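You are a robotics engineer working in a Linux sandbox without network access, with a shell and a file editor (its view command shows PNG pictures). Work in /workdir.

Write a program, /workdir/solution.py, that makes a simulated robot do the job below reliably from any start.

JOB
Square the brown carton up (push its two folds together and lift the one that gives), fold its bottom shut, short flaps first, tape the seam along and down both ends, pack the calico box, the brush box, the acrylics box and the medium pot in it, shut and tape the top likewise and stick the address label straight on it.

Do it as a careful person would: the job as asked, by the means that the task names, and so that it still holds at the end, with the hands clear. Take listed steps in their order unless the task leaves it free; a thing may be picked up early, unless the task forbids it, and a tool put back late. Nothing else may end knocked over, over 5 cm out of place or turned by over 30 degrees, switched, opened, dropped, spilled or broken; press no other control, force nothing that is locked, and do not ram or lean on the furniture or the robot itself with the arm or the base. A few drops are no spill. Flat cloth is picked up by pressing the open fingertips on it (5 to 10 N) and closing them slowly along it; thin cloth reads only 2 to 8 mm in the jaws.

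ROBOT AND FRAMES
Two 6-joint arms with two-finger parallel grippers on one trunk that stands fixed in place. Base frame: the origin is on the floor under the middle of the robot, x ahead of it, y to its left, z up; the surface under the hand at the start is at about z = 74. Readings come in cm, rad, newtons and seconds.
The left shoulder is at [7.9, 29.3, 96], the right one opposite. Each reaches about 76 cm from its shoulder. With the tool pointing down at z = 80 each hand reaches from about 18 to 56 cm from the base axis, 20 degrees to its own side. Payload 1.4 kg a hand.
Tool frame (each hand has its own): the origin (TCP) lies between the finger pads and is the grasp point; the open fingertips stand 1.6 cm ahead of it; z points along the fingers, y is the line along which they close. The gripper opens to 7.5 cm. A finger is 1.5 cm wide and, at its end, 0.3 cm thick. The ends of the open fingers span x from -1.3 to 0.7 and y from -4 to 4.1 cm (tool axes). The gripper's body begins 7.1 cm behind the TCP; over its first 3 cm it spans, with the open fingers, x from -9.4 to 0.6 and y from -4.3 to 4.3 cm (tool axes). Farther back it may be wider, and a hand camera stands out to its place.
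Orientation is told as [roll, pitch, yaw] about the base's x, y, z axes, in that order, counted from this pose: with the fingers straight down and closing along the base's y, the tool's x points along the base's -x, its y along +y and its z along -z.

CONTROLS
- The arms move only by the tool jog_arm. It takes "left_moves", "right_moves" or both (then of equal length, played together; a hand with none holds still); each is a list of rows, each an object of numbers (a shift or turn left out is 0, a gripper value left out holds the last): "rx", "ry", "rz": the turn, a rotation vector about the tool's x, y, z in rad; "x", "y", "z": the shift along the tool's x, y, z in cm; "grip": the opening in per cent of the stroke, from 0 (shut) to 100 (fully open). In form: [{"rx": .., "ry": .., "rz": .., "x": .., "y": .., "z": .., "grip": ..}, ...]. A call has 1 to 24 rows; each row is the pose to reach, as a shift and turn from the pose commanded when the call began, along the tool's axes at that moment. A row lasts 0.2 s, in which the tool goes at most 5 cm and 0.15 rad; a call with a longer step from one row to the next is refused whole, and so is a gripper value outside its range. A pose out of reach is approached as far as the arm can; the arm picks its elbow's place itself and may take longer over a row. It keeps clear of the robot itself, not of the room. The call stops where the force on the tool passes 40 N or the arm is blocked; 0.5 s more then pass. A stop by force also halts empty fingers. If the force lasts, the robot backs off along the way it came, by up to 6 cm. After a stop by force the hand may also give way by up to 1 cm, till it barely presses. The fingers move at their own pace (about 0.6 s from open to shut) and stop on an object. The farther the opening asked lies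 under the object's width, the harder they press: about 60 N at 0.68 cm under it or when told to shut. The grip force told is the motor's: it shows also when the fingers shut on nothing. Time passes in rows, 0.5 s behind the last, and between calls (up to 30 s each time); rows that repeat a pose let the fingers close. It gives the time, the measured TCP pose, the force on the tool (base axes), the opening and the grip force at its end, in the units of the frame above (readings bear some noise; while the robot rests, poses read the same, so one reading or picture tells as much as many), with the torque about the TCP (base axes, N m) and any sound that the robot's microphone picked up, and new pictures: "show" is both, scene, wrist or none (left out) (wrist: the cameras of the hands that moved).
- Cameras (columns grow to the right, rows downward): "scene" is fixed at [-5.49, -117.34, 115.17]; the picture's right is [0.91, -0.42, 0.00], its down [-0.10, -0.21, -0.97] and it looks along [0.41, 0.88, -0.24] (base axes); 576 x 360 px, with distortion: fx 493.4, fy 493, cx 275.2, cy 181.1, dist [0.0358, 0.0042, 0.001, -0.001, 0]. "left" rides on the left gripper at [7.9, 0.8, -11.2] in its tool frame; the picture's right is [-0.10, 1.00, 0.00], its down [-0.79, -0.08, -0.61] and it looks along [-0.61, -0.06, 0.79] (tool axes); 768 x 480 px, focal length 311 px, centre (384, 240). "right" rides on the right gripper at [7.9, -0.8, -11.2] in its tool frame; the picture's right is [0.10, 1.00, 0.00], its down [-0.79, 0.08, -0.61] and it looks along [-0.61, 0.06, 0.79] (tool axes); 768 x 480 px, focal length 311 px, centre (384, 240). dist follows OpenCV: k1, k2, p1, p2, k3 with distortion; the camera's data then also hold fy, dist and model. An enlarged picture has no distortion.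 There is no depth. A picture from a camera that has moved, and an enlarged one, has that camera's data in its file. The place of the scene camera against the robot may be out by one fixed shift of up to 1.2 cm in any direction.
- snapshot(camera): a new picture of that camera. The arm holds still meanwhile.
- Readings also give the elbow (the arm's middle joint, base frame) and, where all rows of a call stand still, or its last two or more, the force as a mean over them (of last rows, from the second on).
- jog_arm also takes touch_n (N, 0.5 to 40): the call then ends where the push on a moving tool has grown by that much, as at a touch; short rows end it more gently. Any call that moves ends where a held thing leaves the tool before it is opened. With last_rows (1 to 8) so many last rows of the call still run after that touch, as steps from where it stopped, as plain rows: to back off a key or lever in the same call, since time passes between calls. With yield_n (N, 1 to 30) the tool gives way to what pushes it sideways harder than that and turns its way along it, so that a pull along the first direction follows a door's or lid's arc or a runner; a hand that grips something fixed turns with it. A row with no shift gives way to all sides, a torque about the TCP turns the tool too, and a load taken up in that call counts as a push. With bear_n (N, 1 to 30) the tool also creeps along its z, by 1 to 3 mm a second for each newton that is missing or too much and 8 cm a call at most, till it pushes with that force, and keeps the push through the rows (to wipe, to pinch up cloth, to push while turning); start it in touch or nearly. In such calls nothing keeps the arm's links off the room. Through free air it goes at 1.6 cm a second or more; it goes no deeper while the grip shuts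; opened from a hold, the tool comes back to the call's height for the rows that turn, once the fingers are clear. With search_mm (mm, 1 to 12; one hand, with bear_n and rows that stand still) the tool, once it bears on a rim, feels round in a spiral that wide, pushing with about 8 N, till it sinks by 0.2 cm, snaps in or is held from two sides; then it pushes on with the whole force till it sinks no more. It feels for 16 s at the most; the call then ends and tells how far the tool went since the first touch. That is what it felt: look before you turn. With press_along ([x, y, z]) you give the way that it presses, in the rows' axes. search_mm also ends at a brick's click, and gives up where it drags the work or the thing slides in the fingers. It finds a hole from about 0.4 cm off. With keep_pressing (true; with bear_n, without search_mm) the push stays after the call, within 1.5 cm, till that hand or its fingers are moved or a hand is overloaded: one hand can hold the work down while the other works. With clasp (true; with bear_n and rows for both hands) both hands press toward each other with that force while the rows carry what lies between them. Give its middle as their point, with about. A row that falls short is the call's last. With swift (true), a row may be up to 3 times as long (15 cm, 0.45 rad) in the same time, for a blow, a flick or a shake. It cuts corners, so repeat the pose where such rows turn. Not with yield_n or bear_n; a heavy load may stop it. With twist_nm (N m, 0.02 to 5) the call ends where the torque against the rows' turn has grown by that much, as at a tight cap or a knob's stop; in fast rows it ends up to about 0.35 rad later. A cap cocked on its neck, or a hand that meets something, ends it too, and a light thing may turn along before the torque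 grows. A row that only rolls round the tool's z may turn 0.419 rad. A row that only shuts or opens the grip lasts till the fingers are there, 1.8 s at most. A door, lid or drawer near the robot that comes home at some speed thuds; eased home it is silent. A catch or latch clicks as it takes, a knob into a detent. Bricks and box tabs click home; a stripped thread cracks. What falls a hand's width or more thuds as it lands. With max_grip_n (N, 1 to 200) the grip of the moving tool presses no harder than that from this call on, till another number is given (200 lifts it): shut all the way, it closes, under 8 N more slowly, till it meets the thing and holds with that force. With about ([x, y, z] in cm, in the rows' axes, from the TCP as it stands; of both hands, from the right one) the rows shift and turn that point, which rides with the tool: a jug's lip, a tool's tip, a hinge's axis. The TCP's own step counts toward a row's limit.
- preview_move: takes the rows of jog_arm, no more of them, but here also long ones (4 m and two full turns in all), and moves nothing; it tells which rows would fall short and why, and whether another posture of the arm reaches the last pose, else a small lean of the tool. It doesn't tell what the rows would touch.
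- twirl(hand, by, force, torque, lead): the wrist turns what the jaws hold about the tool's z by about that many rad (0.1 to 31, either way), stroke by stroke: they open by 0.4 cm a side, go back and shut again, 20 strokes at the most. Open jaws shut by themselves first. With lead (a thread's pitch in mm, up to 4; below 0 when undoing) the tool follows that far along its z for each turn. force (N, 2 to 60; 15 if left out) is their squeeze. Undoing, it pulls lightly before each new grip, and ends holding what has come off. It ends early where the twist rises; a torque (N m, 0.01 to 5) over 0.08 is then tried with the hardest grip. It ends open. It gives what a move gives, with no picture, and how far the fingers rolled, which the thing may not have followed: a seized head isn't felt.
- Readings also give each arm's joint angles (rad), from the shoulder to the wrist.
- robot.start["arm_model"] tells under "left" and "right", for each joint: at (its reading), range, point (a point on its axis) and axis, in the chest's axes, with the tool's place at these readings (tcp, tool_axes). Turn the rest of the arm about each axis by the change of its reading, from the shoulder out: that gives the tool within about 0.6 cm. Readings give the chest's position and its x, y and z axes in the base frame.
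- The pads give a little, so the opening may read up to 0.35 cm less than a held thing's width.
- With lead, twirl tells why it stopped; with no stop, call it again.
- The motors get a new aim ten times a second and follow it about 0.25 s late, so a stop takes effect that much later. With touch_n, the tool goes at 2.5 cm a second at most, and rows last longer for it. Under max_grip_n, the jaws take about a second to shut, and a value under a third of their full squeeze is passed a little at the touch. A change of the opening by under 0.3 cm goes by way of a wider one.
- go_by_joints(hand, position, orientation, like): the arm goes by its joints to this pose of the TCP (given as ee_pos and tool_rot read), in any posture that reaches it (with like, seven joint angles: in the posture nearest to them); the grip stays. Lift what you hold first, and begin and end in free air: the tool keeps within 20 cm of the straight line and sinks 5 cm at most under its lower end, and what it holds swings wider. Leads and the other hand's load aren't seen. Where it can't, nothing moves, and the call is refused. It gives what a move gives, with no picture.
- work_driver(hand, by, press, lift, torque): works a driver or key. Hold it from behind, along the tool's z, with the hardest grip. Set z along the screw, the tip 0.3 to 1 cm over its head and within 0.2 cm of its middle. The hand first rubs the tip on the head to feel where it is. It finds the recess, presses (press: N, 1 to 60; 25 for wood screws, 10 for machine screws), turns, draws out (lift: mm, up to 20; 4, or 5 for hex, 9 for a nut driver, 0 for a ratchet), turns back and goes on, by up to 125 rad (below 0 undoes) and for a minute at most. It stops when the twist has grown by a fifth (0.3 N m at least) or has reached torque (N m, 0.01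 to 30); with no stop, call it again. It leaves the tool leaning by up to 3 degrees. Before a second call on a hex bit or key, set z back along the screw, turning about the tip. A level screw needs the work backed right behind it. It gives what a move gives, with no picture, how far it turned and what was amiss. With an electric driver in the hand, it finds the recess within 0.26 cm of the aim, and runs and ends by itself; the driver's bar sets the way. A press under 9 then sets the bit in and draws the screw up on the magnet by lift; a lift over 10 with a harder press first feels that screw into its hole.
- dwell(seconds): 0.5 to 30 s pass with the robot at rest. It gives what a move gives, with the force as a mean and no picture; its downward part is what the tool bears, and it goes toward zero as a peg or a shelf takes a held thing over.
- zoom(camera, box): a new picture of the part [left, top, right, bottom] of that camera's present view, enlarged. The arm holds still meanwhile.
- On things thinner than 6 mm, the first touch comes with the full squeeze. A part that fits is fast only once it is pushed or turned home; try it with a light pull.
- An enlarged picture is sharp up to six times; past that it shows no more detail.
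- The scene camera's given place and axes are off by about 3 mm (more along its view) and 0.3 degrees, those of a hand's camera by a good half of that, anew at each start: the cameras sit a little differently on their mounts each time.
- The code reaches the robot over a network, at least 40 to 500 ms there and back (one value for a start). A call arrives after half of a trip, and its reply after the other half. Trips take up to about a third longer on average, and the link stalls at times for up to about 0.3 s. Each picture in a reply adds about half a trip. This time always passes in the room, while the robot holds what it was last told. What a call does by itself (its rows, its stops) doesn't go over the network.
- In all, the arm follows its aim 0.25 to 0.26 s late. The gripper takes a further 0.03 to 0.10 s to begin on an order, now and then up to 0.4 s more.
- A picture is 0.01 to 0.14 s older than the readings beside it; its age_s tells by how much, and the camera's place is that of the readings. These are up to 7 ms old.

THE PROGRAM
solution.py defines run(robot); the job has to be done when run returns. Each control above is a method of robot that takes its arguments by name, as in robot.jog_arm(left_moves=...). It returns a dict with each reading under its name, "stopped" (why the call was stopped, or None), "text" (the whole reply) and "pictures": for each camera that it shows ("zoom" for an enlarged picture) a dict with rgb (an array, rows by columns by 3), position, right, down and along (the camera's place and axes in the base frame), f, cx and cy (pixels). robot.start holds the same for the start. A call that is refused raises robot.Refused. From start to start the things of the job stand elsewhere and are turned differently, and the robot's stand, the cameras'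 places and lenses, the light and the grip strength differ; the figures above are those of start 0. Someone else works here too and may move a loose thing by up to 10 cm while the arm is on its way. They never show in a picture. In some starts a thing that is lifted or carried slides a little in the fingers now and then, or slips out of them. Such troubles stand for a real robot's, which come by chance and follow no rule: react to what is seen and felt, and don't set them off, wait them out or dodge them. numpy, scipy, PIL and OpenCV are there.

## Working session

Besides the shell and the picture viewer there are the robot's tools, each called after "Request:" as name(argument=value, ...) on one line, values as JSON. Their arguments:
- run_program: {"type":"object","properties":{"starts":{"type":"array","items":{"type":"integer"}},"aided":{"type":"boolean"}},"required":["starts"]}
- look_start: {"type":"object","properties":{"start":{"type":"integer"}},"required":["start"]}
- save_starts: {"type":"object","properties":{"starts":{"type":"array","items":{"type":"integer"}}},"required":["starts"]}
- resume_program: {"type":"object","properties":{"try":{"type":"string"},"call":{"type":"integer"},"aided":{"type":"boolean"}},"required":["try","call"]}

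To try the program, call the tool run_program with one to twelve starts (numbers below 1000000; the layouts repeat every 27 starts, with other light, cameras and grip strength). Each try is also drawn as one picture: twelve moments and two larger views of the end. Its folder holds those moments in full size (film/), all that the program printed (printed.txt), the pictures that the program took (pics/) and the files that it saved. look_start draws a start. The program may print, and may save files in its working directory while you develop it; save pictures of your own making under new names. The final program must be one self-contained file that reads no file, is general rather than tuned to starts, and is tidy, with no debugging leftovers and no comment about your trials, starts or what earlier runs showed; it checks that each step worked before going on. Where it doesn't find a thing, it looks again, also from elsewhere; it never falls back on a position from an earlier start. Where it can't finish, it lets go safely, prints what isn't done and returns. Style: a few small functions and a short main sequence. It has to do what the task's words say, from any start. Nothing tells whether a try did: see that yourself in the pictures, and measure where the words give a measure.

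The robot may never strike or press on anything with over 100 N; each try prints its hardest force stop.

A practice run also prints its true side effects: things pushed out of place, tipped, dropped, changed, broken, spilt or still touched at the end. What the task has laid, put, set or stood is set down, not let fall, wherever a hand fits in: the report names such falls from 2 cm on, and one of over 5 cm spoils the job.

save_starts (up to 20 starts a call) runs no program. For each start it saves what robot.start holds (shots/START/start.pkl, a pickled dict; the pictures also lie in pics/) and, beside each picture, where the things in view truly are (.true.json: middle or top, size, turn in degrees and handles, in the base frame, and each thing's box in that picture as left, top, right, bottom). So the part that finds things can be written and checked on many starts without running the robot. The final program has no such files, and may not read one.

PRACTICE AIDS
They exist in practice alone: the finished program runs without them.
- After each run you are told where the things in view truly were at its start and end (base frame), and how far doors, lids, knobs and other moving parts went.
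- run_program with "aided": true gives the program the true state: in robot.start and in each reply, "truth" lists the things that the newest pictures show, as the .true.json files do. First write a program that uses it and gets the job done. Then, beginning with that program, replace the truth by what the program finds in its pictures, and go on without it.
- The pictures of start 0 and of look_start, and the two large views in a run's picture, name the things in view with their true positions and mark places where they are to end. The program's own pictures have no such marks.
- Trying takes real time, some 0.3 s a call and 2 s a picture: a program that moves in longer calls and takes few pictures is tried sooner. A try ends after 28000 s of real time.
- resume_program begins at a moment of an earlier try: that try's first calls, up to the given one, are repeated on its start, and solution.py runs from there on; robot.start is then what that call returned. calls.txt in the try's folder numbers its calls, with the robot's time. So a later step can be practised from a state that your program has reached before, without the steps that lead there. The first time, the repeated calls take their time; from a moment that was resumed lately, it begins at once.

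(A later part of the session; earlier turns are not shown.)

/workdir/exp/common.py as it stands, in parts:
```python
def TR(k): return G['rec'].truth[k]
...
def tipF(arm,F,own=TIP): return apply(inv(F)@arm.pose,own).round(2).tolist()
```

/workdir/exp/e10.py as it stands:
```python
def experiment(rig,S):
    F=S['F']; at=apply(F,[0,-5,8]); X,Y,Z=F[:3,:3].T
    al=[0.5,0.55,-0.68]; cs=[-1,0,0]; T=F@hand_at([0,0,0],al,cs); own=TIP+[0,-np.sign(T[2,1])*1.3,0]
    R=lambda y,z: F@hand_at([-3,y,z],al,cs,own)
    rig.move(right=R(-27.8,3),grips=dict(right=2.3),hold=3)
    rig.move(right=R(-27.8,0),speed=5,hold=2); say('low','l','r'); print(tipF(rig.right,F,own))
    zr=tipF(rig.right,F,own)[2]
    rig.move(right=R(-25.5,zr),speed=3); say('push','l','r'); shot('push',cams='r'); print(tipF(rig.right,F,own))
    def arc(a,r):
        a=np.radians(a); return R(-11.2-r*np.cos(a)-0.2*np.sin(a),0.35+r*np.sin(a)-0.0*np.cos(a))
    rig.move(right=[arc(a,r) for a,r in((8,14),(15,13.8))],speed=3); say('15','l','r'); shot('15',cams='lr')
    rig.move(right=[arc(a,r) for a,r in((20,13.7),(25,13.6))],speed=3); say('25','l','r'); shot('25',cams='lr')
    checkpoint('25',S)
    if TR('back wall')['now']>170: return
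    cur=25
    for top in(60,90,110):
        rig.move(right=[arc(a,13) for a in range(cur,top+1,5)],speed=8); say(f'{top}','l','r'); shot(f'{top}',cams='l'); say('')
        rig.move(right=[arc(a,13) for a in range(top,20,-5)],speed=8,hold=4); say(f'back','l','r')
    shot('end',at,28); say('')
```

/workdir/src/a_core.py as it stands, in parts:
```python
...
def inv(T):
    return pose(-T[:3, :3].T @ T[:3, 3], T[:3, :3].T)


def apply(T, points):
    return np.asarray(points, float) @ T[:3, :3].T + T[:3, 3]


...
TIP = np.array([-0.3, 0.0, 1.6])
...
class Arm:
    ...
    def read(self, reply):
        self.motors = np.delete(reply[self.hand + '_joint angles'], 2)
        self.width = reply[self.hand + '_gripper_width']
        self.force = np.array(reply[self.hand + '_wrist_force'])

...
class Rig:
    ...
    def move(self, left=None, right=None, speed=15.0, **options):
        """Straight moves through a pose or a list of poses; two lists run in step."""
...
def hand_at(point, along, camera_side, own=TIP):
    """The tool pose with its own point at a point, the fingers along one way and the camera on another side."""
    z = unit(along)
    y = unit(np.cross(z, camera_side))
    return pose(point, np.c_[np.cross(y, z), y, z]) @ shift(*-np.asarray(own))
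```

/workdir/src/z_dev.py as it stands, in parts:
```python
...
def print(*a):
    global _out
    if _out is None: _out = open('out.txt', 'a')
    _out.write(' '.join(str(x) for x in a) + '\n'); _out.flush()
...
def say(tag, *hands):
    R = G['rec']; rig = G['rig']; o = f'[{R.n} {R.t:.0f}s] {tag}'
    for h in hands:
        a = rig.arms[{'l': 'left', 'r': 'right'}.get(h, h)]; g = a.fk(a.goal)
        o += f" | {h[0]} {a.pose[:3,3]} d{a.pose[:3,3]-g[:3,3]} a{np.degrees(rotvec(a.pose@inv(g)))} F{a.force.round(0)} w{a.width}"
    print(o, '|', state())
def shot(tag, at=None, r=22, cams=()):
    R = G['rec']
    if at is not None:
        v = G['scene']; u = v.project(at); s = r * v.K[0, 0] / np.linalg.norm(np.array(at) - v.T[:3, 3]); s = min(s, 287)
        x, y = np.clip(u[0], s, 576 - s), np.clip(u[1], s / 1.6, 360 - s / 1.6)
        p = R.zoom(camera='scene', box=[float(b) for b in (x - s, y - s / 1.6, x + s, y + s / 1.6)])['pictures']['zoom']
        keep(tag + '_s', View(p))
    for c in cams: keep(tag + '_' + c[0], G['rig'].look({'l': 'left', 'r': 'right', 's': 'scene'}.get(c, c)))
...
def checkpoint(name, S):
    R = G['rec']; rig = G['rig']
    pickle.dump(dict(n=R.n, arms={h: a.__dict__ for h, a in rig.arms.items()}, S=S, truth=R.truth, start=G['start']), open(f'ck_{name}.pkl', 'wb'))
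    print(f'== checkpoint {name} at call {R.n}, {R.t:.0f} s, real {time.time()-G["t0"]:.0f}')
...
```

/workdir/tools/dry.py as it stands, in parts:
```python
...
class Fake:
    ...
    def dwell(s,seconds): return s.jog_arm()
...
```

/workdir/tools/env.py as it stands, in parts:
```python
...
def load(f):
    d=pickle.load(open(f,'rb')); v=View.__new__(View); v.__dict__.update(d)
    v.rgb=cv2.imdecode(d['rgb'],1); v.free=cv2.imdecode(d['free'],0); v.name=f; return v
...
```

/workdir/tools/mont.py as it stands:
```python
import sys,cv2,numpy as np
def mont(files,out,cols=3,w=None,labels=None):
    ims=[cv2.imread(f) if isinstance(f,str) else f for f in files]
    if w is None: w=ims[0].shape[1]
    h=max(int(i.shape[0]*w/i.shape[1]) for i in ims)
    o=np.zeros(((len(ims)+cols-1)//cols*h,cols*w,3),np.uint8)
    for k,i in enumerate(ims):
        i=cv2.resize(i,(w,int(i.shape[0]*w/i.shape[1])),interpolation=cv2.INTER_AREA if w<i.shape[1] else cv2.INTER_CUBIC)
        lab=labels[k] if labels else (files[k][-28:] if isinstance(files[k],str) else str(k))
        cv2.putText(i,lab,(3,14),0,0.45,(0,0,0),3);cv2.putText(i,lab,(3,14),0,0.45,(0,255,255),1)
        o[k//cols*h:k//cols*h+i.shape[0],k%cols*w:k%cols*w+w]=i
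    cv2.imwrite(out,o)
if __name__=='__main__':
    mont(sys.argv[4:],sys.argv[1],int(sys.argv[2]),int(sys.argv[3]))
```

Request:
resume_program(try="014_start22", call=21, aided=true)

```text
start 22: the program ran to its end; ended at 42 s after 10 calls; force stops 0; side effects: none; picture: runs/015_start22/film.png
truly, at the start (base frame, cm): brown carton middle [47.9, -12.0, 74.2], turned -74.0 degrees; calico box middle [40.2, 4.0, 75.8], turned 16.0 degrees; brown carton inside top [43.8, -13.2, 81.8], turned -74.0 degrees; brush box middle [38.2, 10.7, 75.0], turned 16.0 degrees; acrylics box middle [27.9, 18.3, 75.7], turned -150.0 degrees; medium pot middle [46.8, 27.6, 75.9], turned 43.0 degrees; address label middle [56.1, 14.8, 81.5], turned -74.0 degrees; brown carton left bottom flap middle [39.0, -10.9, 74.8], turned to 0.0 degrees (shut 90.0, open 0.0); brown carton front bottom flap middle [39.6, -14.4, 74.2], turned to 0.0 degrees (shut 90.0, open 0.0); brown carton left wall middle [46.9, -8.7, 74.8], turned to 2.0 degrees (shut 90.0, open 0.0); brown carton back bottom flap middle [43.7, -28.8, 75.1], turned to 0.0 degrees (shut 90.0, open 0.0); label feeder middle [59.8, 15.8, 77.7], turned -74.0 degrees; brown carton left top flap middle [54.8, -6.4, 74.8], turned to 0.0 degrees (shut 90.0, open 0.0); brown carton right bottom flap middle [45.1, -32.1, 74.4], turned to -0.0 degrees (shut 90.0, open 0.0); brown carton back wall middle [52.0, -26.4, 75.1], turned to 178.0 degrees (shut 90.0, open 0.0); brown carton front top flap middle [56.2, -9.7, 74.2], turned to 0.0 degrees (shut 90.0, open 0.0)
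truly, at the end (base frame, cm): calico box middle [40.2, 4.0, 75.8], turned 16.0 degrees; brown carton inside top [45.1, -10.7, 81.9], turned -79.0 degrees; medium pot middle [46.8, 27.6, 75.9], turned 43.0 degrees; address label middle [56.1, 14.8, 81.5], turned -74.0 degrees; brown carton front bottom flap middle [40.8, -11.5, 74.2], turned to 0.1 degrees (shut 90.0, open 0.0); brown carton left bottom flap middle [40.5, -8.0, 74.8], turned to 0.2 degrees (shut 90.0, open 0.0); brown carton right bottom flap middle [44.9, -29.6, 74.4], turned to 0.0 degrees (shut 90.0, open 0.0); brown carton right wall middle [52.9, -28.0, 74.4], turned to 2.0 degrees (shut 90.0, open 0.0); brown carton back bottom flap middle [43.8, -26.2, 75.1], turned to 0.1 degrees (shut 90.0, open 0.0); brown carton back wall middle [52.2, -24.5, 75.1], turned to 178.0 degrees (shut 90.0, open 0.0); brown carton left wall middle [48.6, -6.4, 74.8], turned to 2.0 degrees (shut 90.0, open 0.0); brown carton right top flap middle [61.0, -26.3, 74.4], turned to -0.1 degrees (shut 90.0, open 0.0); brown carton back top flap middle [60.7, -22.8, 75.1], turned to 0.1 degrees (shut 90.0, open 0.0); red tape gun middle [62.5, -49.1, 76.9], turned 26.0 degrees; brown carton left top flap middle [56.7, -4.7, 74.8], turned to 0.3 degrees (shut 90.0, open 0.0); brown carton front top flap middle [57.7, -8.1, 74.2], turned to -0.1 degrees (shut 90.0, open 0.0)
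truly, parts that move: brown carton left bottom flap turns from 90 (shut) to 0 (open) degrees: 0 at the start, 0 to 1.5 on the way, 0.2 at the end; brown carton front bottom flap turns from 90 (shut) to 0 (open) degrees: 0 at the start, -1.1 to 0.1 on the way, 0.1 at the end; brown carton left wall turns from 90 (shut) to 0 (open) degrees: 2 at the start, 2 to 2 on the way, 2 at the end; brown carton back bottom flap turns from 90 (shut) to 0 (open) degrees: 0 at the start, 0 to 0.1 on the way, 0.1 at the end; brown carton left top flap turns from 90 (shut) to 0 (open) degrees: 0 at the start, 0 to 0.3 on the way, 0.3 at the end; brown carton right bottom flap turns from 90 (shut) to 0 (open) degrees: -0 at the start, -0 to -0 on the way, 0 at the end; brown carton back wall turns from 90 (shut) to 0 (open) degrees: 178 at the start, 178 to 178 on the way, 178 at the end; brown carton front top flap turns from 90 (shut) to 0 (open) degrees: 0 at the start, -0.1 to 0 on the way, -0.1 at the end
```

```bash
cd /workdir && ./show 4 480; tail -3 runs/014_start22/calls.txt | cut -c1-150
```

```text
03:48:46
## runs/015_start22
[23 36s] low | l [ 36.  -12.5  76.4] d[ 0.1 -0.1 -0. ] a[-0.5  0.1 -1.3] F[-2. -0. 14.] w0.0 | r [ 51.2 -39.8  76.2] d[-0.4 -0.2  0.4] a[ 0.5  1.5 -1.6] F[-1. -1.  3.] w2.28 | C[48.7, -12.2, 74.2] y-76 t0? W 2 178 2 B l0 r-0 f-0 b0 T l0? r-0 f0? b0
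[-3.46, -27.85, 0.41]
[24 37s] push | l [ 35.9 -12.6  76.4] d[ 0.  -0.1 -0. ] a[-0.6  0.2 -1.4] F[-2.  2. 15.] w0.0 | r [ 51.1 -38.2  76.1] d[ 0.1 -0.8 -0.1] a[-1.4 -0.5 -0.7] F[ 2. -4.  1.] w2.31 | C[48.7, -12.2, 74.2] y-76 t0? W 2 178 2 B l0 r-0 f-0 b0 T l0? r-0 f0? b0
[-3.14, -26.35, 0.31]
[26 40s] 15 | l [ 35.7 -12.6  76.4] d[-0.2 -0.1 -0. ] a[-0.7  0.9 -1.6] F[-3.  0. 14.] w0.0 | r [ 50.6 -38.2  78.1] d[-0.1 -1.7 -1.7] a[-4.2 -0.1 -0.4] F[ 3. -4. -3.] w2.34 | C[48.7, -12.2, 74.2] y-76 t0? W 2 178 2 B l2 r-0 f-1 b0 T l0? r-0 f0? b0
[29 42s] 25 | l [ 35.5 -12.5  76. ] d[-0.4 -0.1 -0.4] a[-0.5  1.4 -1.7] F[-2.  2. 16.] w0.0 | r [ 49.8 -35.8  81. ] d[-0.6 -0.3 -0.9] a[-1.9  2.2 -0.1] F[ 2. -2. -0.] w2.31 | C[49.3, -9.8, 74.2] y-79 t0 W 2 178 2 B l0 r0 f0 b0 T l0? r-0 f0? b0
== checkpoint 25 at call 31, 42 s, real 11
end 31 calls 42 s real 11 cpu 1
25 36.7 s zoom
26 36.9 s snapshot
27 37.0 s snapshot
```

View /workdir/tmp/a.png

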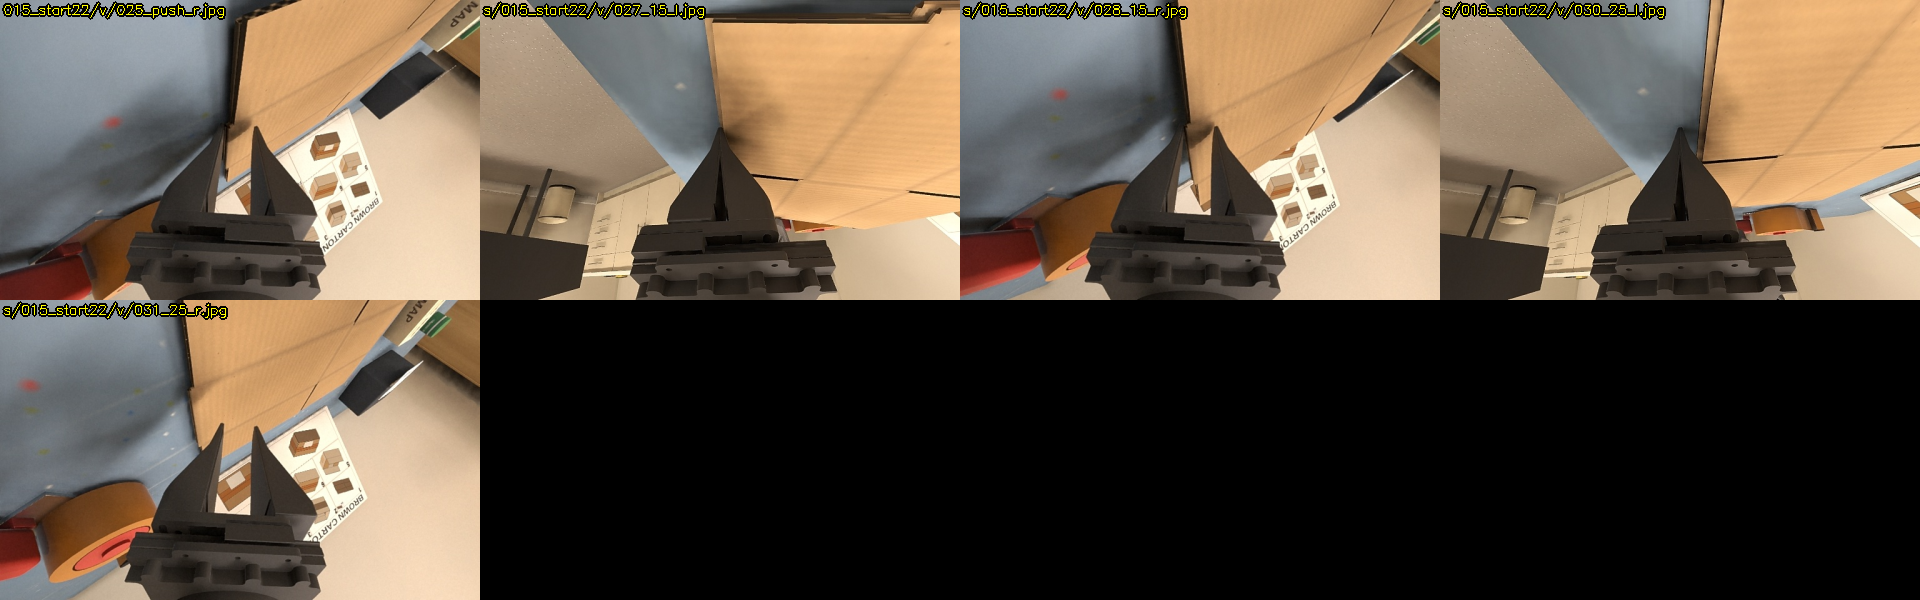

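```bash
cd /workdir && python3 - <<'E'
exec(open('tools/env.py').read())
F=pickle.load(open('runs/015_start22/ck_25.pkl','rb'))['S']['F']
T={}
for f in ('027_15_l','028_15_r'): T.update(load(f'runs/015_start22/v/{f}.pkl').truth)
for k,t in T.items():
    if 'pivot' in t: print(k,apply(inv(F),t['centre']),t['now'])
E
```

```text
left wall [0.28 3.14 3.7 ] 2.0
front bottom flap [-8.13 -0.05  1.1 ] -1.1
right bottom flap [ -8.38 -18.61   1.5 ] -0.0
back wall [ -0.35 -15.3    4.  ] 178.0
back bottom flap [ -8.71 -15.08   2.  ] 0.0
left bottom flap [-7.77  3.38  1.8 ] 1.5
right top flap [  7.75 -18.99   5.2 ] -0.0
right wall [ -0.33 -18.85   3.3 ] 2.0
back top flap [  8.11 -15.55   5.9 ] 0.0
```

```bash
cd /workdir && sed -i 's/hand_at(\[-3,y,z\]/hand_at([-9.5,y,z]/; s/al=\[0.5,0.55,-0.68\]/al=[0.4,0.66,-0.64]/; s/R(-25.5,zr)/R(-25.0,zr)/; s/-11.2-r/-10.9-r/' exp/e10.py; ./mk exp/e10.py runs/014_start22/ck_pin.pkl
```

```text
03:49:52
end 31 calls 0 s real 0 cpu 0
```

Request:
resume_program(try="014_start22", call=21, aided=true)

```text
start 22: the program ran to its end; ended at 42 s after 10 calls; force stops 0; side effects: kit carton right bottom is still touched; kit carton front bottom is still touched; kit carton left bottom is still touched; picture: runs/016_start22/film.png
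truly, at the start (base frame, cm): brown carton middle [47.9, -12.0, 74.2], turned -74.0 degrees; calico box middle [40.2, 4.0, 75.8], turned 16.0 degrees; brown carton inside top [43.8, -13.2, 81.8], turned -74.0 degrees; brush box middle [38.2, 10.7, 75.0], turned 16.0 degrees; acrylics box middle [27.9, 18.3, 75.7], turned -150.0 degrees; medium pot middle [46.8, 27.6, 75.9], turned 43.0 degrees; address label middle [56.1, 14.8, 81.5], turned -74.0 degrees; brown carton left bottom flap middle [39.0, -10.9, 74.8], turned to 0.0 degrees (shut 90.0, open 0.0); brown carton front bottom flap middle [39.6, -14.4, 74.2], turned to 0.0 degrees (shut 90.0, open 0.0); brown carton left wall middle [46.9, -8.7, 74.8], turned to 2.0 degrees (shut 90.0, open 0.0); brown carton back bottom flap middle [43.7, -28.8, 75.1], turned to 0.0 degrees (shut 90.0, open 0.0); label feeder middle [59.8, 15.8, 77.7], turned -74.0 degrees; brown carton left top flap middle [54.8, -6.4, 74.8], turned to 0.0 degrees (shut 90.0, open 0.0); brown carton right bottom flap middle [45.1, -32.1, 74.4], turned to -0.0 degrees (shut 90.0, open 0.0); brown carton back wall middle [52.0, -26.4, 75.1], turned to 178.0 degrees (shut 90.0, open 0.0); brown carton front top flap middle [56.2, -9.7, 74.2], turned to 0.0 degrees (shut 90.0, open 0.0)
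truly, at the end (base frame, cm): brown carton middle [48.6, -12.1, 75.2], turned -76.0 degrees; calico box middle [40.2, 4.0, 75.8], turned 16.0 degrees; brown carton inside top [44.6, -12.6, 83.0], turned -76.0 degrees; brush box middle [38.2, 10.7, 75.0], turned 16.0 degrees; acrylics box middle [27.9, 18.3, 75.7], turned -150.0 degrees; medium pot middle [46.8, 27.6, 75.9], turned 43.0 degrees; address label middle [56.1, 14.8, 81.5], turned -74.0 degrees; brown carton left bottom flap middle [39.8, -10.7, 75.8], turned to 5.6 degrees (shut 90.0, open 0.0); brown carton front bottom flap middle [40.3, -14.3, 75.1], turned to -5.3 degrees (shut 90.0, open 0.0); brown carton right bottom flap middle [45.2, -31.9, 77.4], turned to 4.1 degrees (shut 90.0, open 0.0); brown carton back bottom flap middle [44.0, -28.6, 78.1], turned to -3.8 degrees (shut 90.0, open 0.0); brown carton left wall middle [47.8, -8.6, 75.9], turned to 4.2 degrees (shut 90.0, open 0.0); brown carton right wall middle [53.2, -30.0, 76.9], turned to 4.2 degrees (shut 90.0, open 0.0); brown carton back wall middle [52.3, -26.5, 77.6], turned to 175.8 degrees (shut 90.0, open 0.0); brown carton right top flap middle [61.2, -27.9, 76.7], turned to -0.0 degrees (shut 90.0, open 0.0); brown carton left top flap middle [55.7, -6.6, 75.7], turned to 0.0 degrees (shut 90.0, open 0.0)
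truly, parts that move: brown carton left bottom flap turns from 90 (shut) to 0 (open) degrees: 0 at the start, 0 to 5.6 on the way, 5.6 at the end; brown carton front bottom flap turns from 90 (shut) to 0 (open) degrees: 0 at the start, -5.3 to 0 on the way, -5.3 at the end; brown carton left wall turns from 90 (shut) to 0 (open) degrees: 2 at the start, 2 to 4.2 on the way, 4.2 at the end; brown carton back bottom flap turns from 90 (shut) to 0 (open) degrees: 0 at the start, -3.8 to 0 on the way, -3.8 at the end; brown carton left top flap turns from 90 (shut) to 0 (open) degrees: 0 at the start, 0 to 0 on the way, 0 at the end; brown carton right bottom flap turns from 90 (shut) to 0 (open) degrees: -0 at the start, -0 to 4.1 on the way, 4.1 at the end; brown carton back wall turns from 90 (shut) to 0 (open) degrees: 178 at the start, 175.8 to 178 on the way, 175.8 at the end; brown carton front top flap turns from 90 (shut) to 0 (open) degrees: 0 at the start, 0 to 0 on the way, 0 at the end
```

```bash
cd /workdir && ./show 4 480
```

```text
03:50:32
## runs/016_start22
[23 35s] low | l [ 35.9 -12.6  76.4] d[ 0.  -0.1 -0. ] a[-0.6  0.2 -1.4] F[-1.  1. 14.] w0.0 | r [ 45.2 -42.   76.3] d[-0.4 -0.3  0.4] a[-0.3 -0.1  0.1] F[-1.  0.  4.] w2.28 | C[48.7, -12.2, 74.2] y-76 t0? W 2 178 2 B l0 r0 f-0 b0 T l0 r-0 f0? b0?
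[-9.99, -28.01, 0.41]
[24 37s] push | l [ 35.9 -12.6  76.4] d[ 0.  -0.1 -0. ] a[-0.6  0.2 -1.4] F[-2.  2. 15.] w0.0 | r [ 44.9 -39.6  76.2] d[ 0.  -0.6 -0.1] a[-0.8 -0.4 -0.7] F[ 0. -4.  0.] w2.31 | C[48.7, -12.2, 74.2] y-76 t0? W 2 178 2 B l0 r0 f-0 b-0 T l0 r-0 f0? b0?
[-9.63, -25.66, 0.29]
[26 40s] 15 | l [ 35.9 -12.5  76.5] d[-0.  -0.1  0.1] a[-0.5  0.4 -1.4] F[-3.  2. 18.] w0.0 | r [ 44.7 -39.5  77.9] d[ 0.1 -1.2 -1.9] a[-2.9 -1.5  0.1] F[ 3. -4. -5.] w2.38 | C[48.7, -12.2, 74.2] y-76 t0? W 4 176 4 B l5 r4 f-4 b-3 T l0 r-0 f0? b0?
[29 42s] 25 | l [ 35.9 -12.5  76.8] d[-0.  -0.1  0.4] a[-0.5  0.3 -1.3] F[-3.  3. 19.] w0.0 | r [ 44.8 -39.2  79.9] d[ 0.5 -1.8 -2.1] a[-4.1 -2.5  0.4] F[ 4. -6. -5.] w2.38 | C[48.7, -12.2, 74.2] y-76 t0? W 4 176 4? B l6 r4 f-5 b-4 T l0 r-0 f0? b0
== checkpoint 25 at call 31, 42 s, real 13
end 31 calls 42 s real 13 cpu 1
```

View /workdir/tmp/a.png

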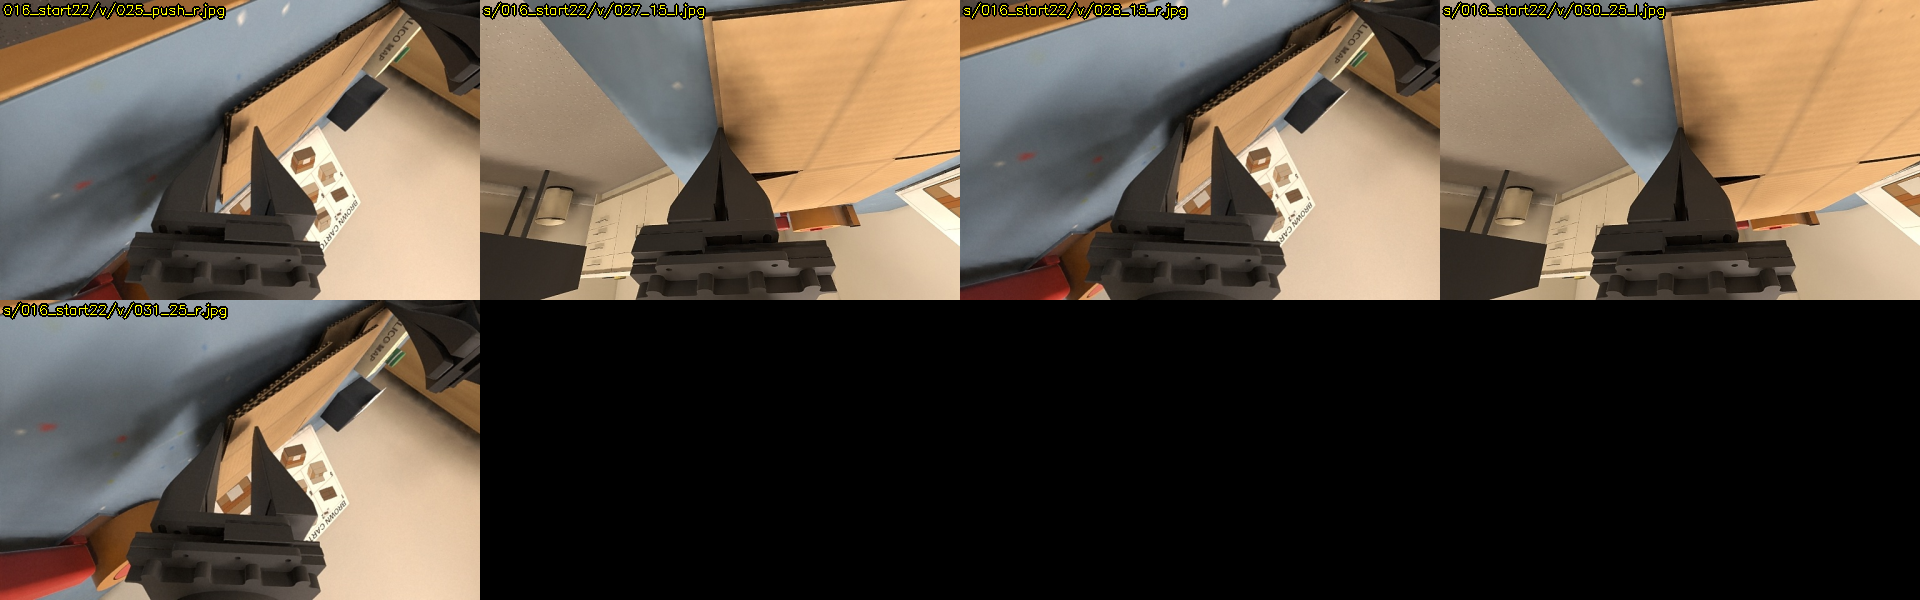

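```bash
cd /workdir && python3 - <<'E'
s=open('exp/e10.py').read()
s=s.replace("    rig.move(right=R(-27.8,3)","    rig.move(left=F@hand_at([-11.6,2,1.1],[0.42,-0.45,-1],[0,1,0]),speed=8); say('lean','l'); print(tipF(rig.left,F))\n    rig.move(right=R(-27.8,3)")
open('exp/e10.py','w').write(s)
E
./mk exp/e10.py runs/014_start22/ck_pin.pkl
```

```text
03:50:46
end 32 calls 0 s real 0 cpu 1
```

Request:
resume_program(try="014_start22", call=21, aided=true)

```text
start 22: the program ran to its end; ended at 68 s after 21 calls; force stops 0; side effects: kit carton back bottom is still touched; kit carton front bottom is still touched; picture: runs/017_start22/film.png
truly, at the start (base frame, cm): brown carton middle [47.9, -12.0, 74.2], turned -74.0 degrees; calico box middle [40.2, 4.0, 75.8], turned 16.0 degrees; brown carton inside top [43.8, -13.2, 81.8], turned -74.0 degrees; brush box middle [38.2, 10.7, 75.0], turned 16.0 degrees; acrylics box middle [27.9, 18.3, 75.7], turned -150.0 degrees; medium pot middle [46.8, 27.6, 75.9], turned 43.0 degrees; address label middle [56.1, 14.8, 81.5], turned -74.0 degrees; brown carton left bottom flap middle [39.0, -10.9, 74.8], turned to 0.0 degrees (shut 90.0, open 0.0); brown carton front bottom flap middle [39.6, -14.4, 74.2], turned to 0.0 degrees (shut 90.0, open 0.0); brown carton left wall middle [46.9, -8.7, 74.8], turned to 2.0 degrees (shut 90.0, open 0.0); brown carton back bottom flap middle [43.7, -28.8, 75.1], turned to 0.0 degrees (shut 90.0, open 0.0); label feeder middle [59.8, 15.8, 77.7], turned -74.0 degrees; brown carton left top flap middle [54.8, -6.4, 74.8], turned to 0.0 degrees (shut 90.0, open 0.0); brown carton right bottom flap middle [45.1, -32.1, 74.4], turned to -0.0 degrees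 (shut 90.0, open 0.0); brown carton back wall middle [52.0, -26.4, 75.1], turned to 178.0 degrees (shut 90.0, open 0.0); brown carton front top flap middle [56.2, -9.7, 74.2], turned to 0.0 degrees (shut 90.0, open 0.0)
truly, at the end (base frame, cm): brown carton middle [48.6, -11.3, 74.2], turned -75.0 degrees; calico box middle [40.2, 4.0, 75.8], turned 16.0 degrees; brown carton inside top [44.6, -12.3, 81.8], turned -75.0 degrees; brush box middle [38.2, 10.7, 75.0], turned 16.0 degrees; acrylics box middle [27.9, 18.3, 75.7], turned -150.0 degrees; medium pot middle [46.8, 27.6, 75.9], turned 43.0 degrees; address label middle [56.1, 14.8, 81.5], turned -74.0 degrees; brown carton left bottom flap middle [39.5, -9.1, 77.9], turned to 0.4 degrees (shut 90.0, open 0.0); brown carton front bottom flap middle [40.3, -13.5, 74.2], turned to -0.1 degrees (shut 90.0, open 0.0); brown carton right bottom flap middle [45.2, -30.5, 77.6], turned to -0.2 degrees (shut 90.0, open 0.0); brown carton back bottom flap middle [43.7, -26.4, 81.2], turned to 1.9 degrees (shut 90.0, open 0.0); brown carton left wall middle [47.5, -7.0, 77.9], turned to 27.0 degrees (shut 90.0, open 0.0); brown carton right wall middle [53.2, -28.4, 77.6], turned to 27.0 degrees (shut 90.0, open 0.0); brown carton back wall middle [52.0, -24.2, 81.4], turned to 153.0 degrees (shut 90.0, open 0.0); brown carton right top flap middle [61.1, -26.3, 77.6], turned to -0.0 degrees (shut 90.0, open 0.0); brown carton left top flap middle [55.5, -4.9, 77.9], turned to 0.0 degrees (shut 90.0, open 0.0)
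truly, parts that move: brown carton left bottom flap turns from 90 (shut) to 0 (open) degrees: 0 at the start, 0 to 0.6 on the way, 0.4 at the end; brown carton front bottom flap turns from 90 (shut) to 0 (open) degrees: 0 at the start, -0.8 to 2.2 on the way, -0.1 at the end; brown carton left wall turns from 90 (shut) to 0 (open) degrees: 2 at the start, 2 to 104.9 on the way, 27 at the end; brown carton back bottom flap turns from 90 (shut) to 0 (open) degrees: 0 at the start, -0.5 to 3.3 on the way, 1.9 at the end; brown carton left top flap turns from 90 (shut) to 0 (open) degrees: 0 at the start, 0 to 0 on the way, 0 at the end; brown carton right bottom flap turns from 90 (shut) to 0 (open) degrees: -0 at the start, -0.2 to 6.7 on the way, -0.2 at the end; brown carton back wall turns from 90 (shut) to 0 (open) degrees: 178 at the start, 75.1 to 178 on the way, 153 at the end; brown carton front top flap turns from 90 (shut) to 0 (open) degrees: 0 at the start, 0 to 0.4 on the way, 0.4 at the end
```

```bash
cd /workdir && ./show 4 480
```

```text
03:51:59
## runs/017_start22
[22 33s] lean | l [ 35.7 -12.6  76.4] d[0.2 0.  0. ] a[-0.1 -0.3 -1.5] F[ 1. -2.  7.] w0.0 | C[48.7, -12.2, 74.2] y-76 t0? W 2 178 2 B l0 r-0 f-0 b0 T l0? r-0 f0? b0
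[-11.41, 1.94, 1.14]
[24 37s] low | l [ 35.4 -12.5  76.4] d[-0.   0.1  0. ] a[ 0.6 -0.7 -1.8] F[ 1. -2.  9.] w0.0 | r [ 44.9 -42.1  76.3] d[-0.7 -0.5  0.4] a[ 0.1  0.5 -0.4] F[-2.  0.  5.] w2.24 | C[48.7, -12.2, 74.2] y-76 t0? W 2 178 2 B l0 r0 f-0 b0 T l0 r-0 f0? b0?
[-10.28, -28.05, 0.42]
[25 39s] push | l [ 35.4 -12.5  76.4] d[0.  0.1 0. ] a[ 0.6 -0.8 -1.7] F[ 1. -2. 10.] w0.0 | r [ 44.8 -39.4  76.2] d[-0.1 -0.4 -0.1] a[-0.6 -0.1 -0.4] F[ 1. -3.  1.] w2.28 | C[48.7, -12.2, 74.2] y-76 t0? W 2 178 2 B l0 r0 f-0 b-0 T l0 r-0 f0? b0?
[-9.66, -25.4, 0.3]
[27 41s] 15 | l [ 35.5 -12.5  76.4] d[0.  0.1 0. ] a[ 0.6 -0.9 -1.7] F[ 1. -1. 10.] w0.0 | r [ 44.8 -39.1  79. ] d[ 0.2 -0.8 -0.8] a[-1.4 -1.3 -0.4] F[ 3. -5. -2.] w2.31 | C[48.7, -12.2, 74.2] y-76 t0? W 13 167 13 B l0 r1 f-1 b-0 T l0 r-0 f0? b0
[30 44s] 25 | l [ 35.4 -12.4  76.3] d[-0.   0.1 -0. ] a[ 0.7 -0.9 -1.7] F[ 0. -1. 10.] w0.0 | r [ 44.7 -38.3  81.2] d[ 0.3 -1.  -0.7] a[-1.7 -1.6 -0.6] F[ 3. -4. -1.] w2.31 | C[48.7, -12.2, 74.2] y-76 t0? W 22 158 22 B l0 r1 f-1 b-0 T l0 r-0 f0? b0
== checkpoint 25 at call 32, 44 s, real 18
[33 46s] 60 | l [ 35.4 -12.4  76.3] d[-0.1  0.2 -0. ] a[ 1.  -0.9 -1.7] F[ 1. -1. 10.] w0.0 | r [ 43.5 -33.2  87. ] d[ 0.8 -1.4 -0.5] a[-2.7 -2.6 -0.4] F[ 3. -5.  1.] w2.31 | C[48.6, -11.9, 74.2] y-76 t0 W 53 127 53 B l0 r4 f-0 b-0 T l0? r-0 f0? b0
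[34 46s]  | C[48.6, -11.9, 74.2] y-76 t0 W 53 127 53 B l0 r4 f-0 b-0 T l0? r-0 f0? b0
[35 50s] back | l [ 35.4 -12.4  76.4] d[-0.   0.2  0. ] a[ 1.  -1.  -1.6] F[ 1. -1. 10.] w0.0 | r [ 44.6 -37.4  81.6] d[ 0.3 -0.6 -0.1] a[-0.9 -1.3 -0.4] F[-1.  1.  1.] w2.31 | C[48.6, -11.9, 74.2] y-76 t0 W 25 155 25 B l0 r2 f0 b-0 T l0 r-0 f0? b0?
[36 53s] 90 | l [ 35.5 -12.   76.4] d[0.  0.6 0. ] a[ 2.1 -1.4 -1.3] F[ 1. -1. 10.] w0.0 | r [ 41.3 -26.   89.4] d[ 0.3 -0.4  0.2] a[-0.4 -1.1 -0.5] F[ 2. -3.  3.] w2.31 | C[48.6, -11.4, 74.4] y-75 t2 W 85 95 85 B l0 r5 f2 b2 T l0? r-0 f0? b0
[37 53s]  | C[48.6, -11.4, 74.4] y-75 t2 W 85 95 85 B l0 r5 f2 b2 T l0? r-0 f0? b0
[38 58s] back | l [ 35.4 -12.   76.3] d[-0.1  0.6 -0. ] a[ 2.3 -1.5 -1.7] F[ 1. -0. 10.] w0.0 | r [ 44.1 -37.   81.8] d[-0.2 -0.2  0.1] a[-0.1 -0.   0.2] F[-1.  2.  1.] w2.28 | C[48.6, -11.4, 74.2] y-75 t0 W 26 154 26 B l1 r0 f-0 b1 T l0 r-0 f0? b0?
[39 62s] 110 | l [ 35.4 -12.   76.4] d[-0.   0.6  0. ] a[ 2.4 -1.7 -1.6] F[ 0. -0.  9.] w0.0 | r [ 39.7 -21.1  89. ] d[-0.   0.2  0.6] a[ 1.1  0.2 -0.4] F[ 1. -2.  1.] w2.28 | C[48.6, -11.3, 74.2] y-75 t1 W 105 75 105 B l1 r7 f1 b3 T l0? r-0 f0? b0
[40 62s]  | C[48.6, -11.3, 74.2] y-75 t1 W 105 75 105 B l1 r7 f1 b3 T l0? r-0 f0 b0?
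[41 68s] back | l [ 35.4 -12.   76.4] d[-0.   0.6  0. ] a[ 2.5 -1.7 -1.7] F[ 1.  0. 10.] w0.0 | r [ 44.1 -36.8  81.9] d[-0.2 -0.   0.2] a[-0.   0.1  0.1] F[-2.  2.  2.] w2.28 | C[48.6, -11.3, 74.2] y-75 t0 W 27 153 27 B l0 r-0 f-0 b2 T l0 r-0 f0? b0?
[42 68s]  | C[48.6, -11.3, 74.2] y-75 t0 W 27 153 27 B l0 r-0 f-0 b2 T l0 r-0 f0? b0?
end 42 calls 68 s real 46 cpu 1
```

View /workdir/tmp/a.png

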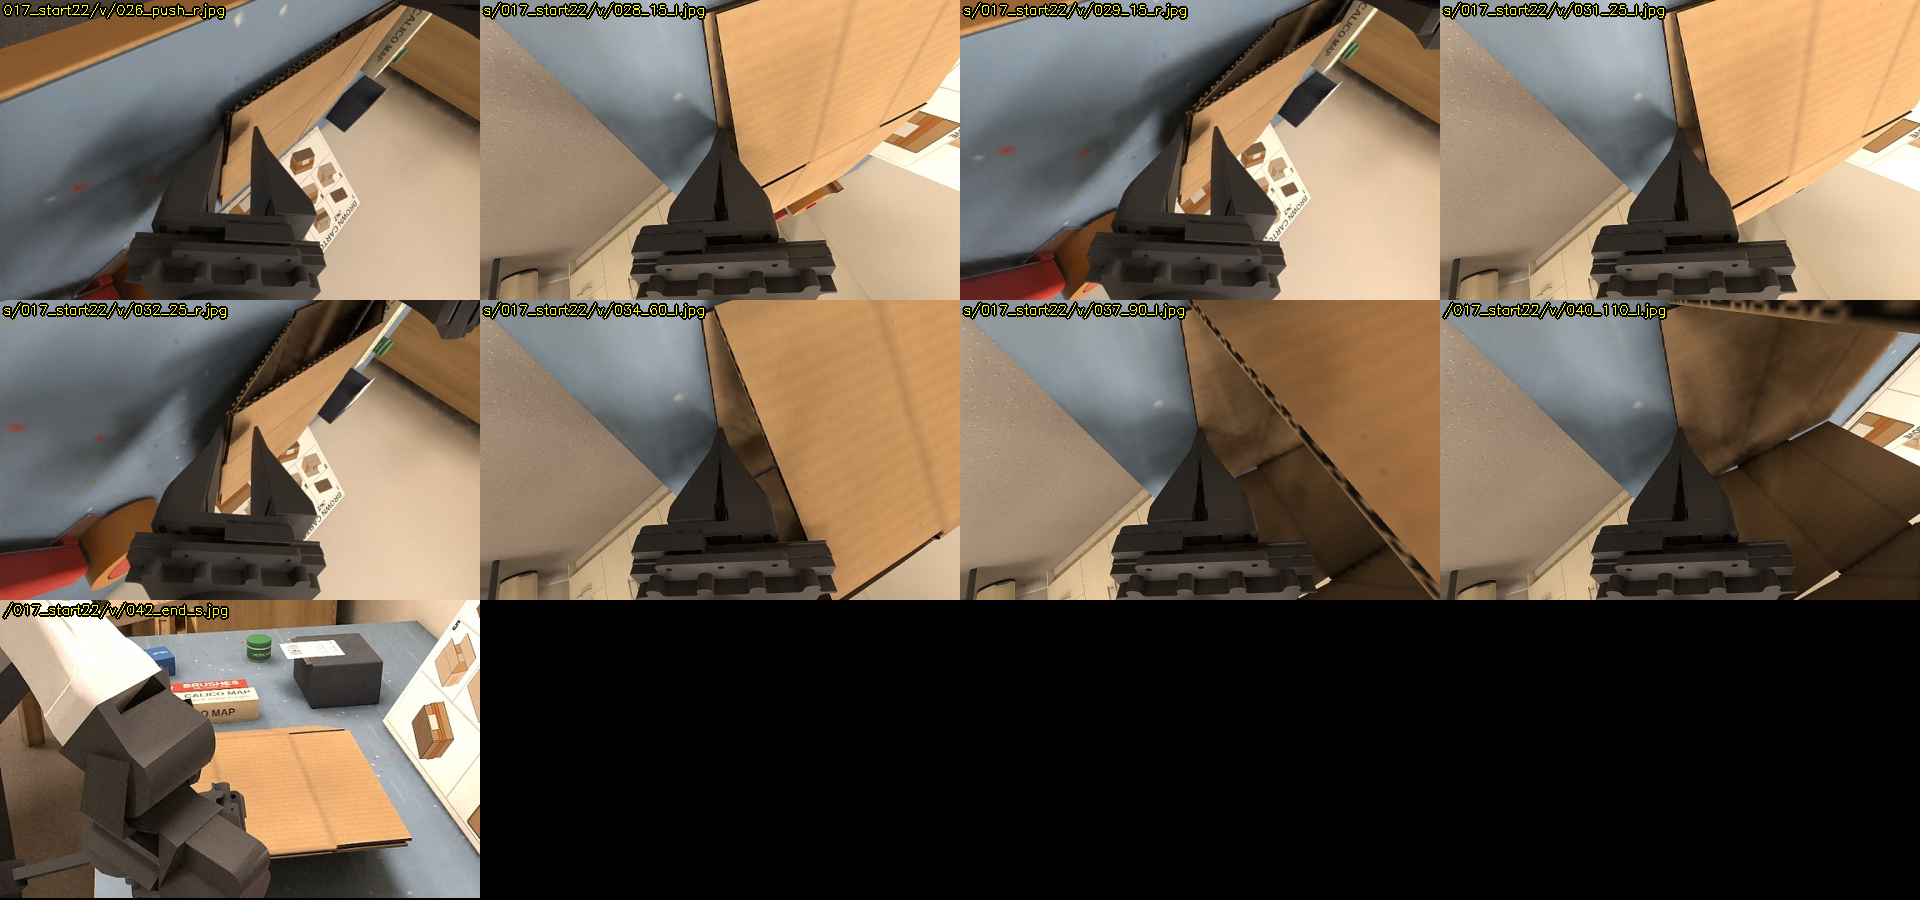

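```bash
cd /workdir && cat > exp/e11.py <<'E'
def experiment(rig,S):
    F=S['F']; at=apply(F,[0,-5,8]); X,Y,Z=F[:3,:3].T
    al=[0.4,0.66,-0.64]; cs=[-1,0,0]; T=F@hand_at([0,0,0],al,cs); own=TIP+[0,-np.sign(T[2,1])*1.3,0]
    R=lambda y,z,x=-9.5: F@hand_at([x,y,z],al,cs,own)
    def arc(a,r):
        a=np.radians(a); return R(-10.9-r*np.cos(a)-0.2*np.sin(a),0.35+r*np.sin(a))
    rig.move(right=[arc(a,13) for a in range(25,76,5)],speed=8); shot('75',cams='l'); say('75','l','r')
    rig.move(right=R(-27,14),speed=10,hold=4); shot('rel',cams='l'); say('released','l','r')
    a0=180-TR('back wall')['now']
    rig.robot.dwell(seconds=5); shot('rel',cams='l'); say('later','l','r')
    own=TIP; al=[0.6,0.7,-0.35]
    R=lambda y,z,x=-3: F@hand_at([x,y,z],al,cs,own)
    rig.move(left=[F@hand_at([-12,0,2.5],[0.6,-0.6,-0.7],[0,1,0]),F@hand_at([-9,-2,2.5],[0.6,-0.6,-0.7],[0,1,0]),F@hand_at([-9,-2,1.2],[0.6,-0.6,-0.7],[0,1,0])],speed=8)
    for top in(100,125,145):
        rig.move(right=[R(-27,max(3,12*np.sin(np.radians(a0-15)))),arc(max(a0-15,12),12)],grips=dict(right=0))
        rig.move(right=[arc(a,12) for a in range(int(a0),top+1,5)],speed=8); shot(f'{top}',cams='l'); say(f'{top}','l','r')
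        rig.move(right=[arc(a,12) for a in range(top,60,-5)]+[R(-27,10)],speed=10,hold=4); shot(f'r{top}',cams='r'); say(f'back','l','r')
        a0=180-TR('back wall')['now']
        checkpoint(f'r{top}',S)
    shot('end',at,28); say('')
E
./mk exp/e11.py runs/017_start22/ck_25.pkl
```

```text
03:52:12
end 57 calls 0 s real 0 cpu 1
```

Request:
resume_program(try="017_start22", call=32, aided=true)

```text
start 22: the program ran to its end; ended at 98 s after 26 calls; force stops 0; side effects: none; picture: runs/018_start22/film.png
truly, at the start (base frame, cm): brown carton middle [47.9, -12.0, 74.2], turned -74.0 degrees; calico box middle [40.2, 4.0, 75.8], turned 16.0 degrees; brown carton inside top [43.8, -13.2, 81.8], turned -74.0 degrees; brush box middle [38.2, 10.7, 75.0], turned 16.0 degrees; acrylics box middle [27.9, 18.3, 75.7], turned -150.0 degrees; medium pot middle [46.8, 27.6, 75.9], turned 43.0 degrees; address label middle [56.1, 14.8, 81.5], turned -74.0 degrees; brown carton left bottom flap middle [39.0, -10.9, 74.8], turned to 0.0 degrees (shut 90.0, open 0.0); brown carton front bottom flap middle [39.6, -14.4, 74.2], turned to 0.0 degrees (shut 90.0, open 0.0); brown carton left wall middle [46.9, -8.7, 74.8], turned to 2.0 degrees (shut 90.0, open 0.0); brown carton back bottom flap middle [43.7, -28.8, 75.1], turned to 0.0 degrees (shut 90.0, open 0.0); label feeder middle [59.8, 15.8, 77.7], turned -74.0 degrees; brown carton left top flap middle [54.8, -6.4, 74.8], turned to 0.0 degrees (shut 90.0, open 0.0); brown carton right bottom flap middle [45.1, -32.1, 74.4], turned to -0.0 degrees (shut 90.0, open 0.0); brown carton back wall middle [52.0, -26.4, 75.1], turned to 178.0 degrees (shut 90.0, open 0.0); brown carton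 front top flap middle [56.2, -9.7, 74.2], turned to 0.0 degrees (shut 90.0, open 0.0)
truly, at the end (base frame, cm): calico box middle [40.2, 4.0, 75.8], turned 16.0 degrees; brown carton inside top [49.1, -14.9, 81.9], turned -74.0 degrees; brush box middle [38.2, 10.7, 75.0], turned 16.0 degrees; acrylics box middle [27.9, 18.3, 75.7], turned -150.0 degrees; medium pot middle [46.8, 27.6, 75.9], turned 43.0 degrees; address label middle [56.1, 14.8, 81.5], turned -74.0 degrees; brown carton left bottom flap middle [44.3, -12.5, 75.4], turned to -1.1 degrees (shut 90.0, open 0.0); brown carton front bottom flap middle [44.8, -16.1, 74.2], turned to -0.0 degrees (shut 90.0, open 0.0); brown carton right bottom flap middle [50.2, -33.8, 75.0], turned to 0.1 degrees (shut 90.0, open 0.0); brown carton back bottom flap middle [48.9, -30.4, 76.1], turned to 0.4 degrees (shut 90.0, open 0.0); brown carton left wall middle [52.2, -10.3, 75.4], turned to 6.0 degrees (shut 90.0, open 0.0); brown carton right wall middle [58.1, -31.6, 75.0], turned to 6.0 degrees (shut 90.0, open 0.0); brown carton back wall middle [57.2, -28.1, 76.1], turned to 174.0 degrees (shut 90.0, open 0.0); red tape gun middle [62.5, -49.0, 76.9], turned 26.0 degrees; brown carton right top flap middle [66.1, -29.3, 75.0], turned to -0.0 degrees (shut 90.0, open 0.0); brown carton back top flap middle [65.5, -25.8, 76.1], turned to 0.0 degrees (shut 90.0, open 0.0)
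truly, parts that move: brown carton left bottom flap turns from 90 (shut) to 0 (open) degrees: 0 at the start, -1.2 to 7.3 on the way, -1.1 at the end; brown carton front bottom flap turns from 90 (shut) to 0 (open) degrees: 0 at the start, -1.2 to 0 on the way, -0 at the end; brown carton left wall turns from 90 (shut) to 0 (open) degrees: 2 at the start, 2 to 62.1 on the way, 6 at the end; brown carton back bottom flap turns from 90 (shut) to 0 (open) degrees: 0 at the start, -0.3 to 0.4 on the way, 0.4 at the end; brown carton left top flap turns from 90 (shut) to 0 (open) degrees: 0 at the start, 0 to 0 on the way, -0 at the end; brown carton right bottom flap turns from 90 (shut) to 0 (open) degrees: -0 at the start, -0 to 4.7 on the way, 0.1 at the end; brown carton back wall turns from 90 (shut) to 0 (open) degrees: 178 at the start, 117.9 to 178 on the way, 174 at the end; brown carton front top flap turns from 90 (shut) to 0 (open) degrees: 0 at the start, 0 to 0 on the way, 0 at the end
```

```bash
cd /workdir && ./show 5 384
```

```text
03:53:36
## runs/018_start22
[34 47s] 75 | l [ 35.4 -12.1  76.3] d[-0.1  0.5 -0. ] a[ 1.9 -1.4 -1.4] F[-0. -0. 11.] w0.0 | r [ 43.2 -30.7  88.3] d[ 1.3 -1.9 -0.4] a[-3.7 -4.3 -1.1] F[ 2. -6.  0.] w2.38 | C[48.6, -11.5, 74.2] y-76 t0 W 62 118 62 B l7 r5 f-1 b0 T l0? r-0 f0? b0
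   [35] !! stopped in row 4 (right hand): the held thing left the tool; the commanded pose is now the measured one
[36 48s] released | l [ 35.6 -12.1  76.5] d[0.1 0.5 0.1] a[ 1.9 -2.1 -1.3] F[-1. -0.  2.] w0.0 | r [ 42.5 -32.1  87.8] d[0. 0. 0.] a[0. 0. 0.] F[ 0. -1. -1.] w2.28 | C[48.6, -11.5, 74.2] y-76 t0 W 18 162 18 B l-1 r1 f-0 b-0 T l0 r-0? f0? b0
[38 54s] later | l [ 35.6 -12.1  76.5] d[0.1 0.5 0.1] a[ 1.9 -2.1 -1.3] F[-1. -0.  2.] w0.0 | r [ 42.5 -32.1  87.8] d[0. 0. 0.] a[0. 0. 0.] F[ 0. -1. -1.] w2.28 | C[48.6, -11.5, 74.2] y-76 t0 W 18 162 18 B l-1 r1 f-0 b-0 T l0 r-0? f0? b0
[42 63s] 100 | l [ 39.8 -15.2  76.1] d[ 1.   0.3 -0. ] a[ 3.  -0.2 -1.3] F[-3.  2.  5.] w0.0 | r [ 47.2 -22.1  87.1] d[0.4 1.3 0.3] a[-1.  -0.6 -0.4] F[ 2. -1. -0.] w0.0 | C[53.1, -13.7, 74.2] y-74 t0 W 8 172 8 B l-1 r0 f-0 b0 T l0 r-0? f0? b0
[44 68s] back | l [ 39.8 -15.3  76.1] d[1.1 0.2 0.1] a[ 2.8 -0.3 -1.3] F[-2.  2.  5.] w0.0 | r [ 52.1 -39.5  85.7] d[0.5 0.5 1.2] a[-0.6 -1.9 -0.6] F[-2.  4.  0.] w0.0 | C[53.1, -13.8, 74.2] y-74 t0? W 8 172 8 B l-1 r0 f-0 b0 T l0? r-0 f0? b0
== checkpoint r100 at call 44, 68 s, real 24
[48 76s] 125 | l [ 39.9 -15.3  76. ] d[ 1.1  0.3 -0.1] a[ 2.8 -0.  -1.5] F[-3.  2.  6.] w0.0 | r [ 46.1 -17.2  85.5] d[0.7 1.2 0.6] a[-0.9 -1.2 -0.7] F[ 1. -2.  0.] w0.0 | C[53.1, -13.8, 74.2] y-74 t0? W 6 174 6 B l-1 r0 f-0 b0 T l-0 r-0 f0? b0
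[50 82s] back | l [ 39.8 -15.4  76. ] d[ 1.   0.2 -0.1] a[ 2.9 -0.1 -1.6] F[-3.  3.  7.] w0.0 | r [ 52.1 -39.4  85.7] d[0.5 0.6 1.2] a[-0.8 -2.  -0.6] F[-3.  3. -0.] w0.0 | C[53.1, -13.8, 74.2] y-74 t0? W 6 174 6 B l-1 r0 f-0 b0 T l-0? r-0 f0? b0
== checkpoint r125 at call 50, 82 s, real 35
[54 91s] 145 | l [ 39.8 -15.4  76.1] d[ 1.1  0.1 -0. ] a[ 2.7 -0.2 -1.6] F[-3.  2.  6.] w0.0 | r [ 45.3 -14.7  82.7] d[0.7 1.1 0.3] a[-1.2 -1.4 -0.5] F[ 1. -0.  2.] w0.0 | C[53.1, -13.8, 74.2] y-74 t0? W 6 174 6 B l-1 r0 f-0 b0 T l-0 r-0 f0? b0
[57 98s] back | l [ 39.8 -15.4  76.1] d[ 1.1  0.1 -0. ] a[ 2.7 -0.3 -1.5] F[-3.  2.  6.] w0.0 | r [ 52.1 -39.5  85.6] d[0.5 0.5 1.1] a[-0.6 -1.7 -0.6] F[-2.  3.  0.] w0.0 | C[53.1, -13.8, 74.2] y-74 t0? W 6 174 6 B l-1 r0 f-0 b0 T l-0? r-0 f0? b0
== checkpoint r145 at call 57, 98 s, real 47
[58 98s]  | C[53.1, -13.8, 74.2] y-74 t0? W 6 174 6 B l-1 r0 f-0 b0 T l-0? r-0 f0? b0
end 58 calls 98 s real 48 cpu 1
```

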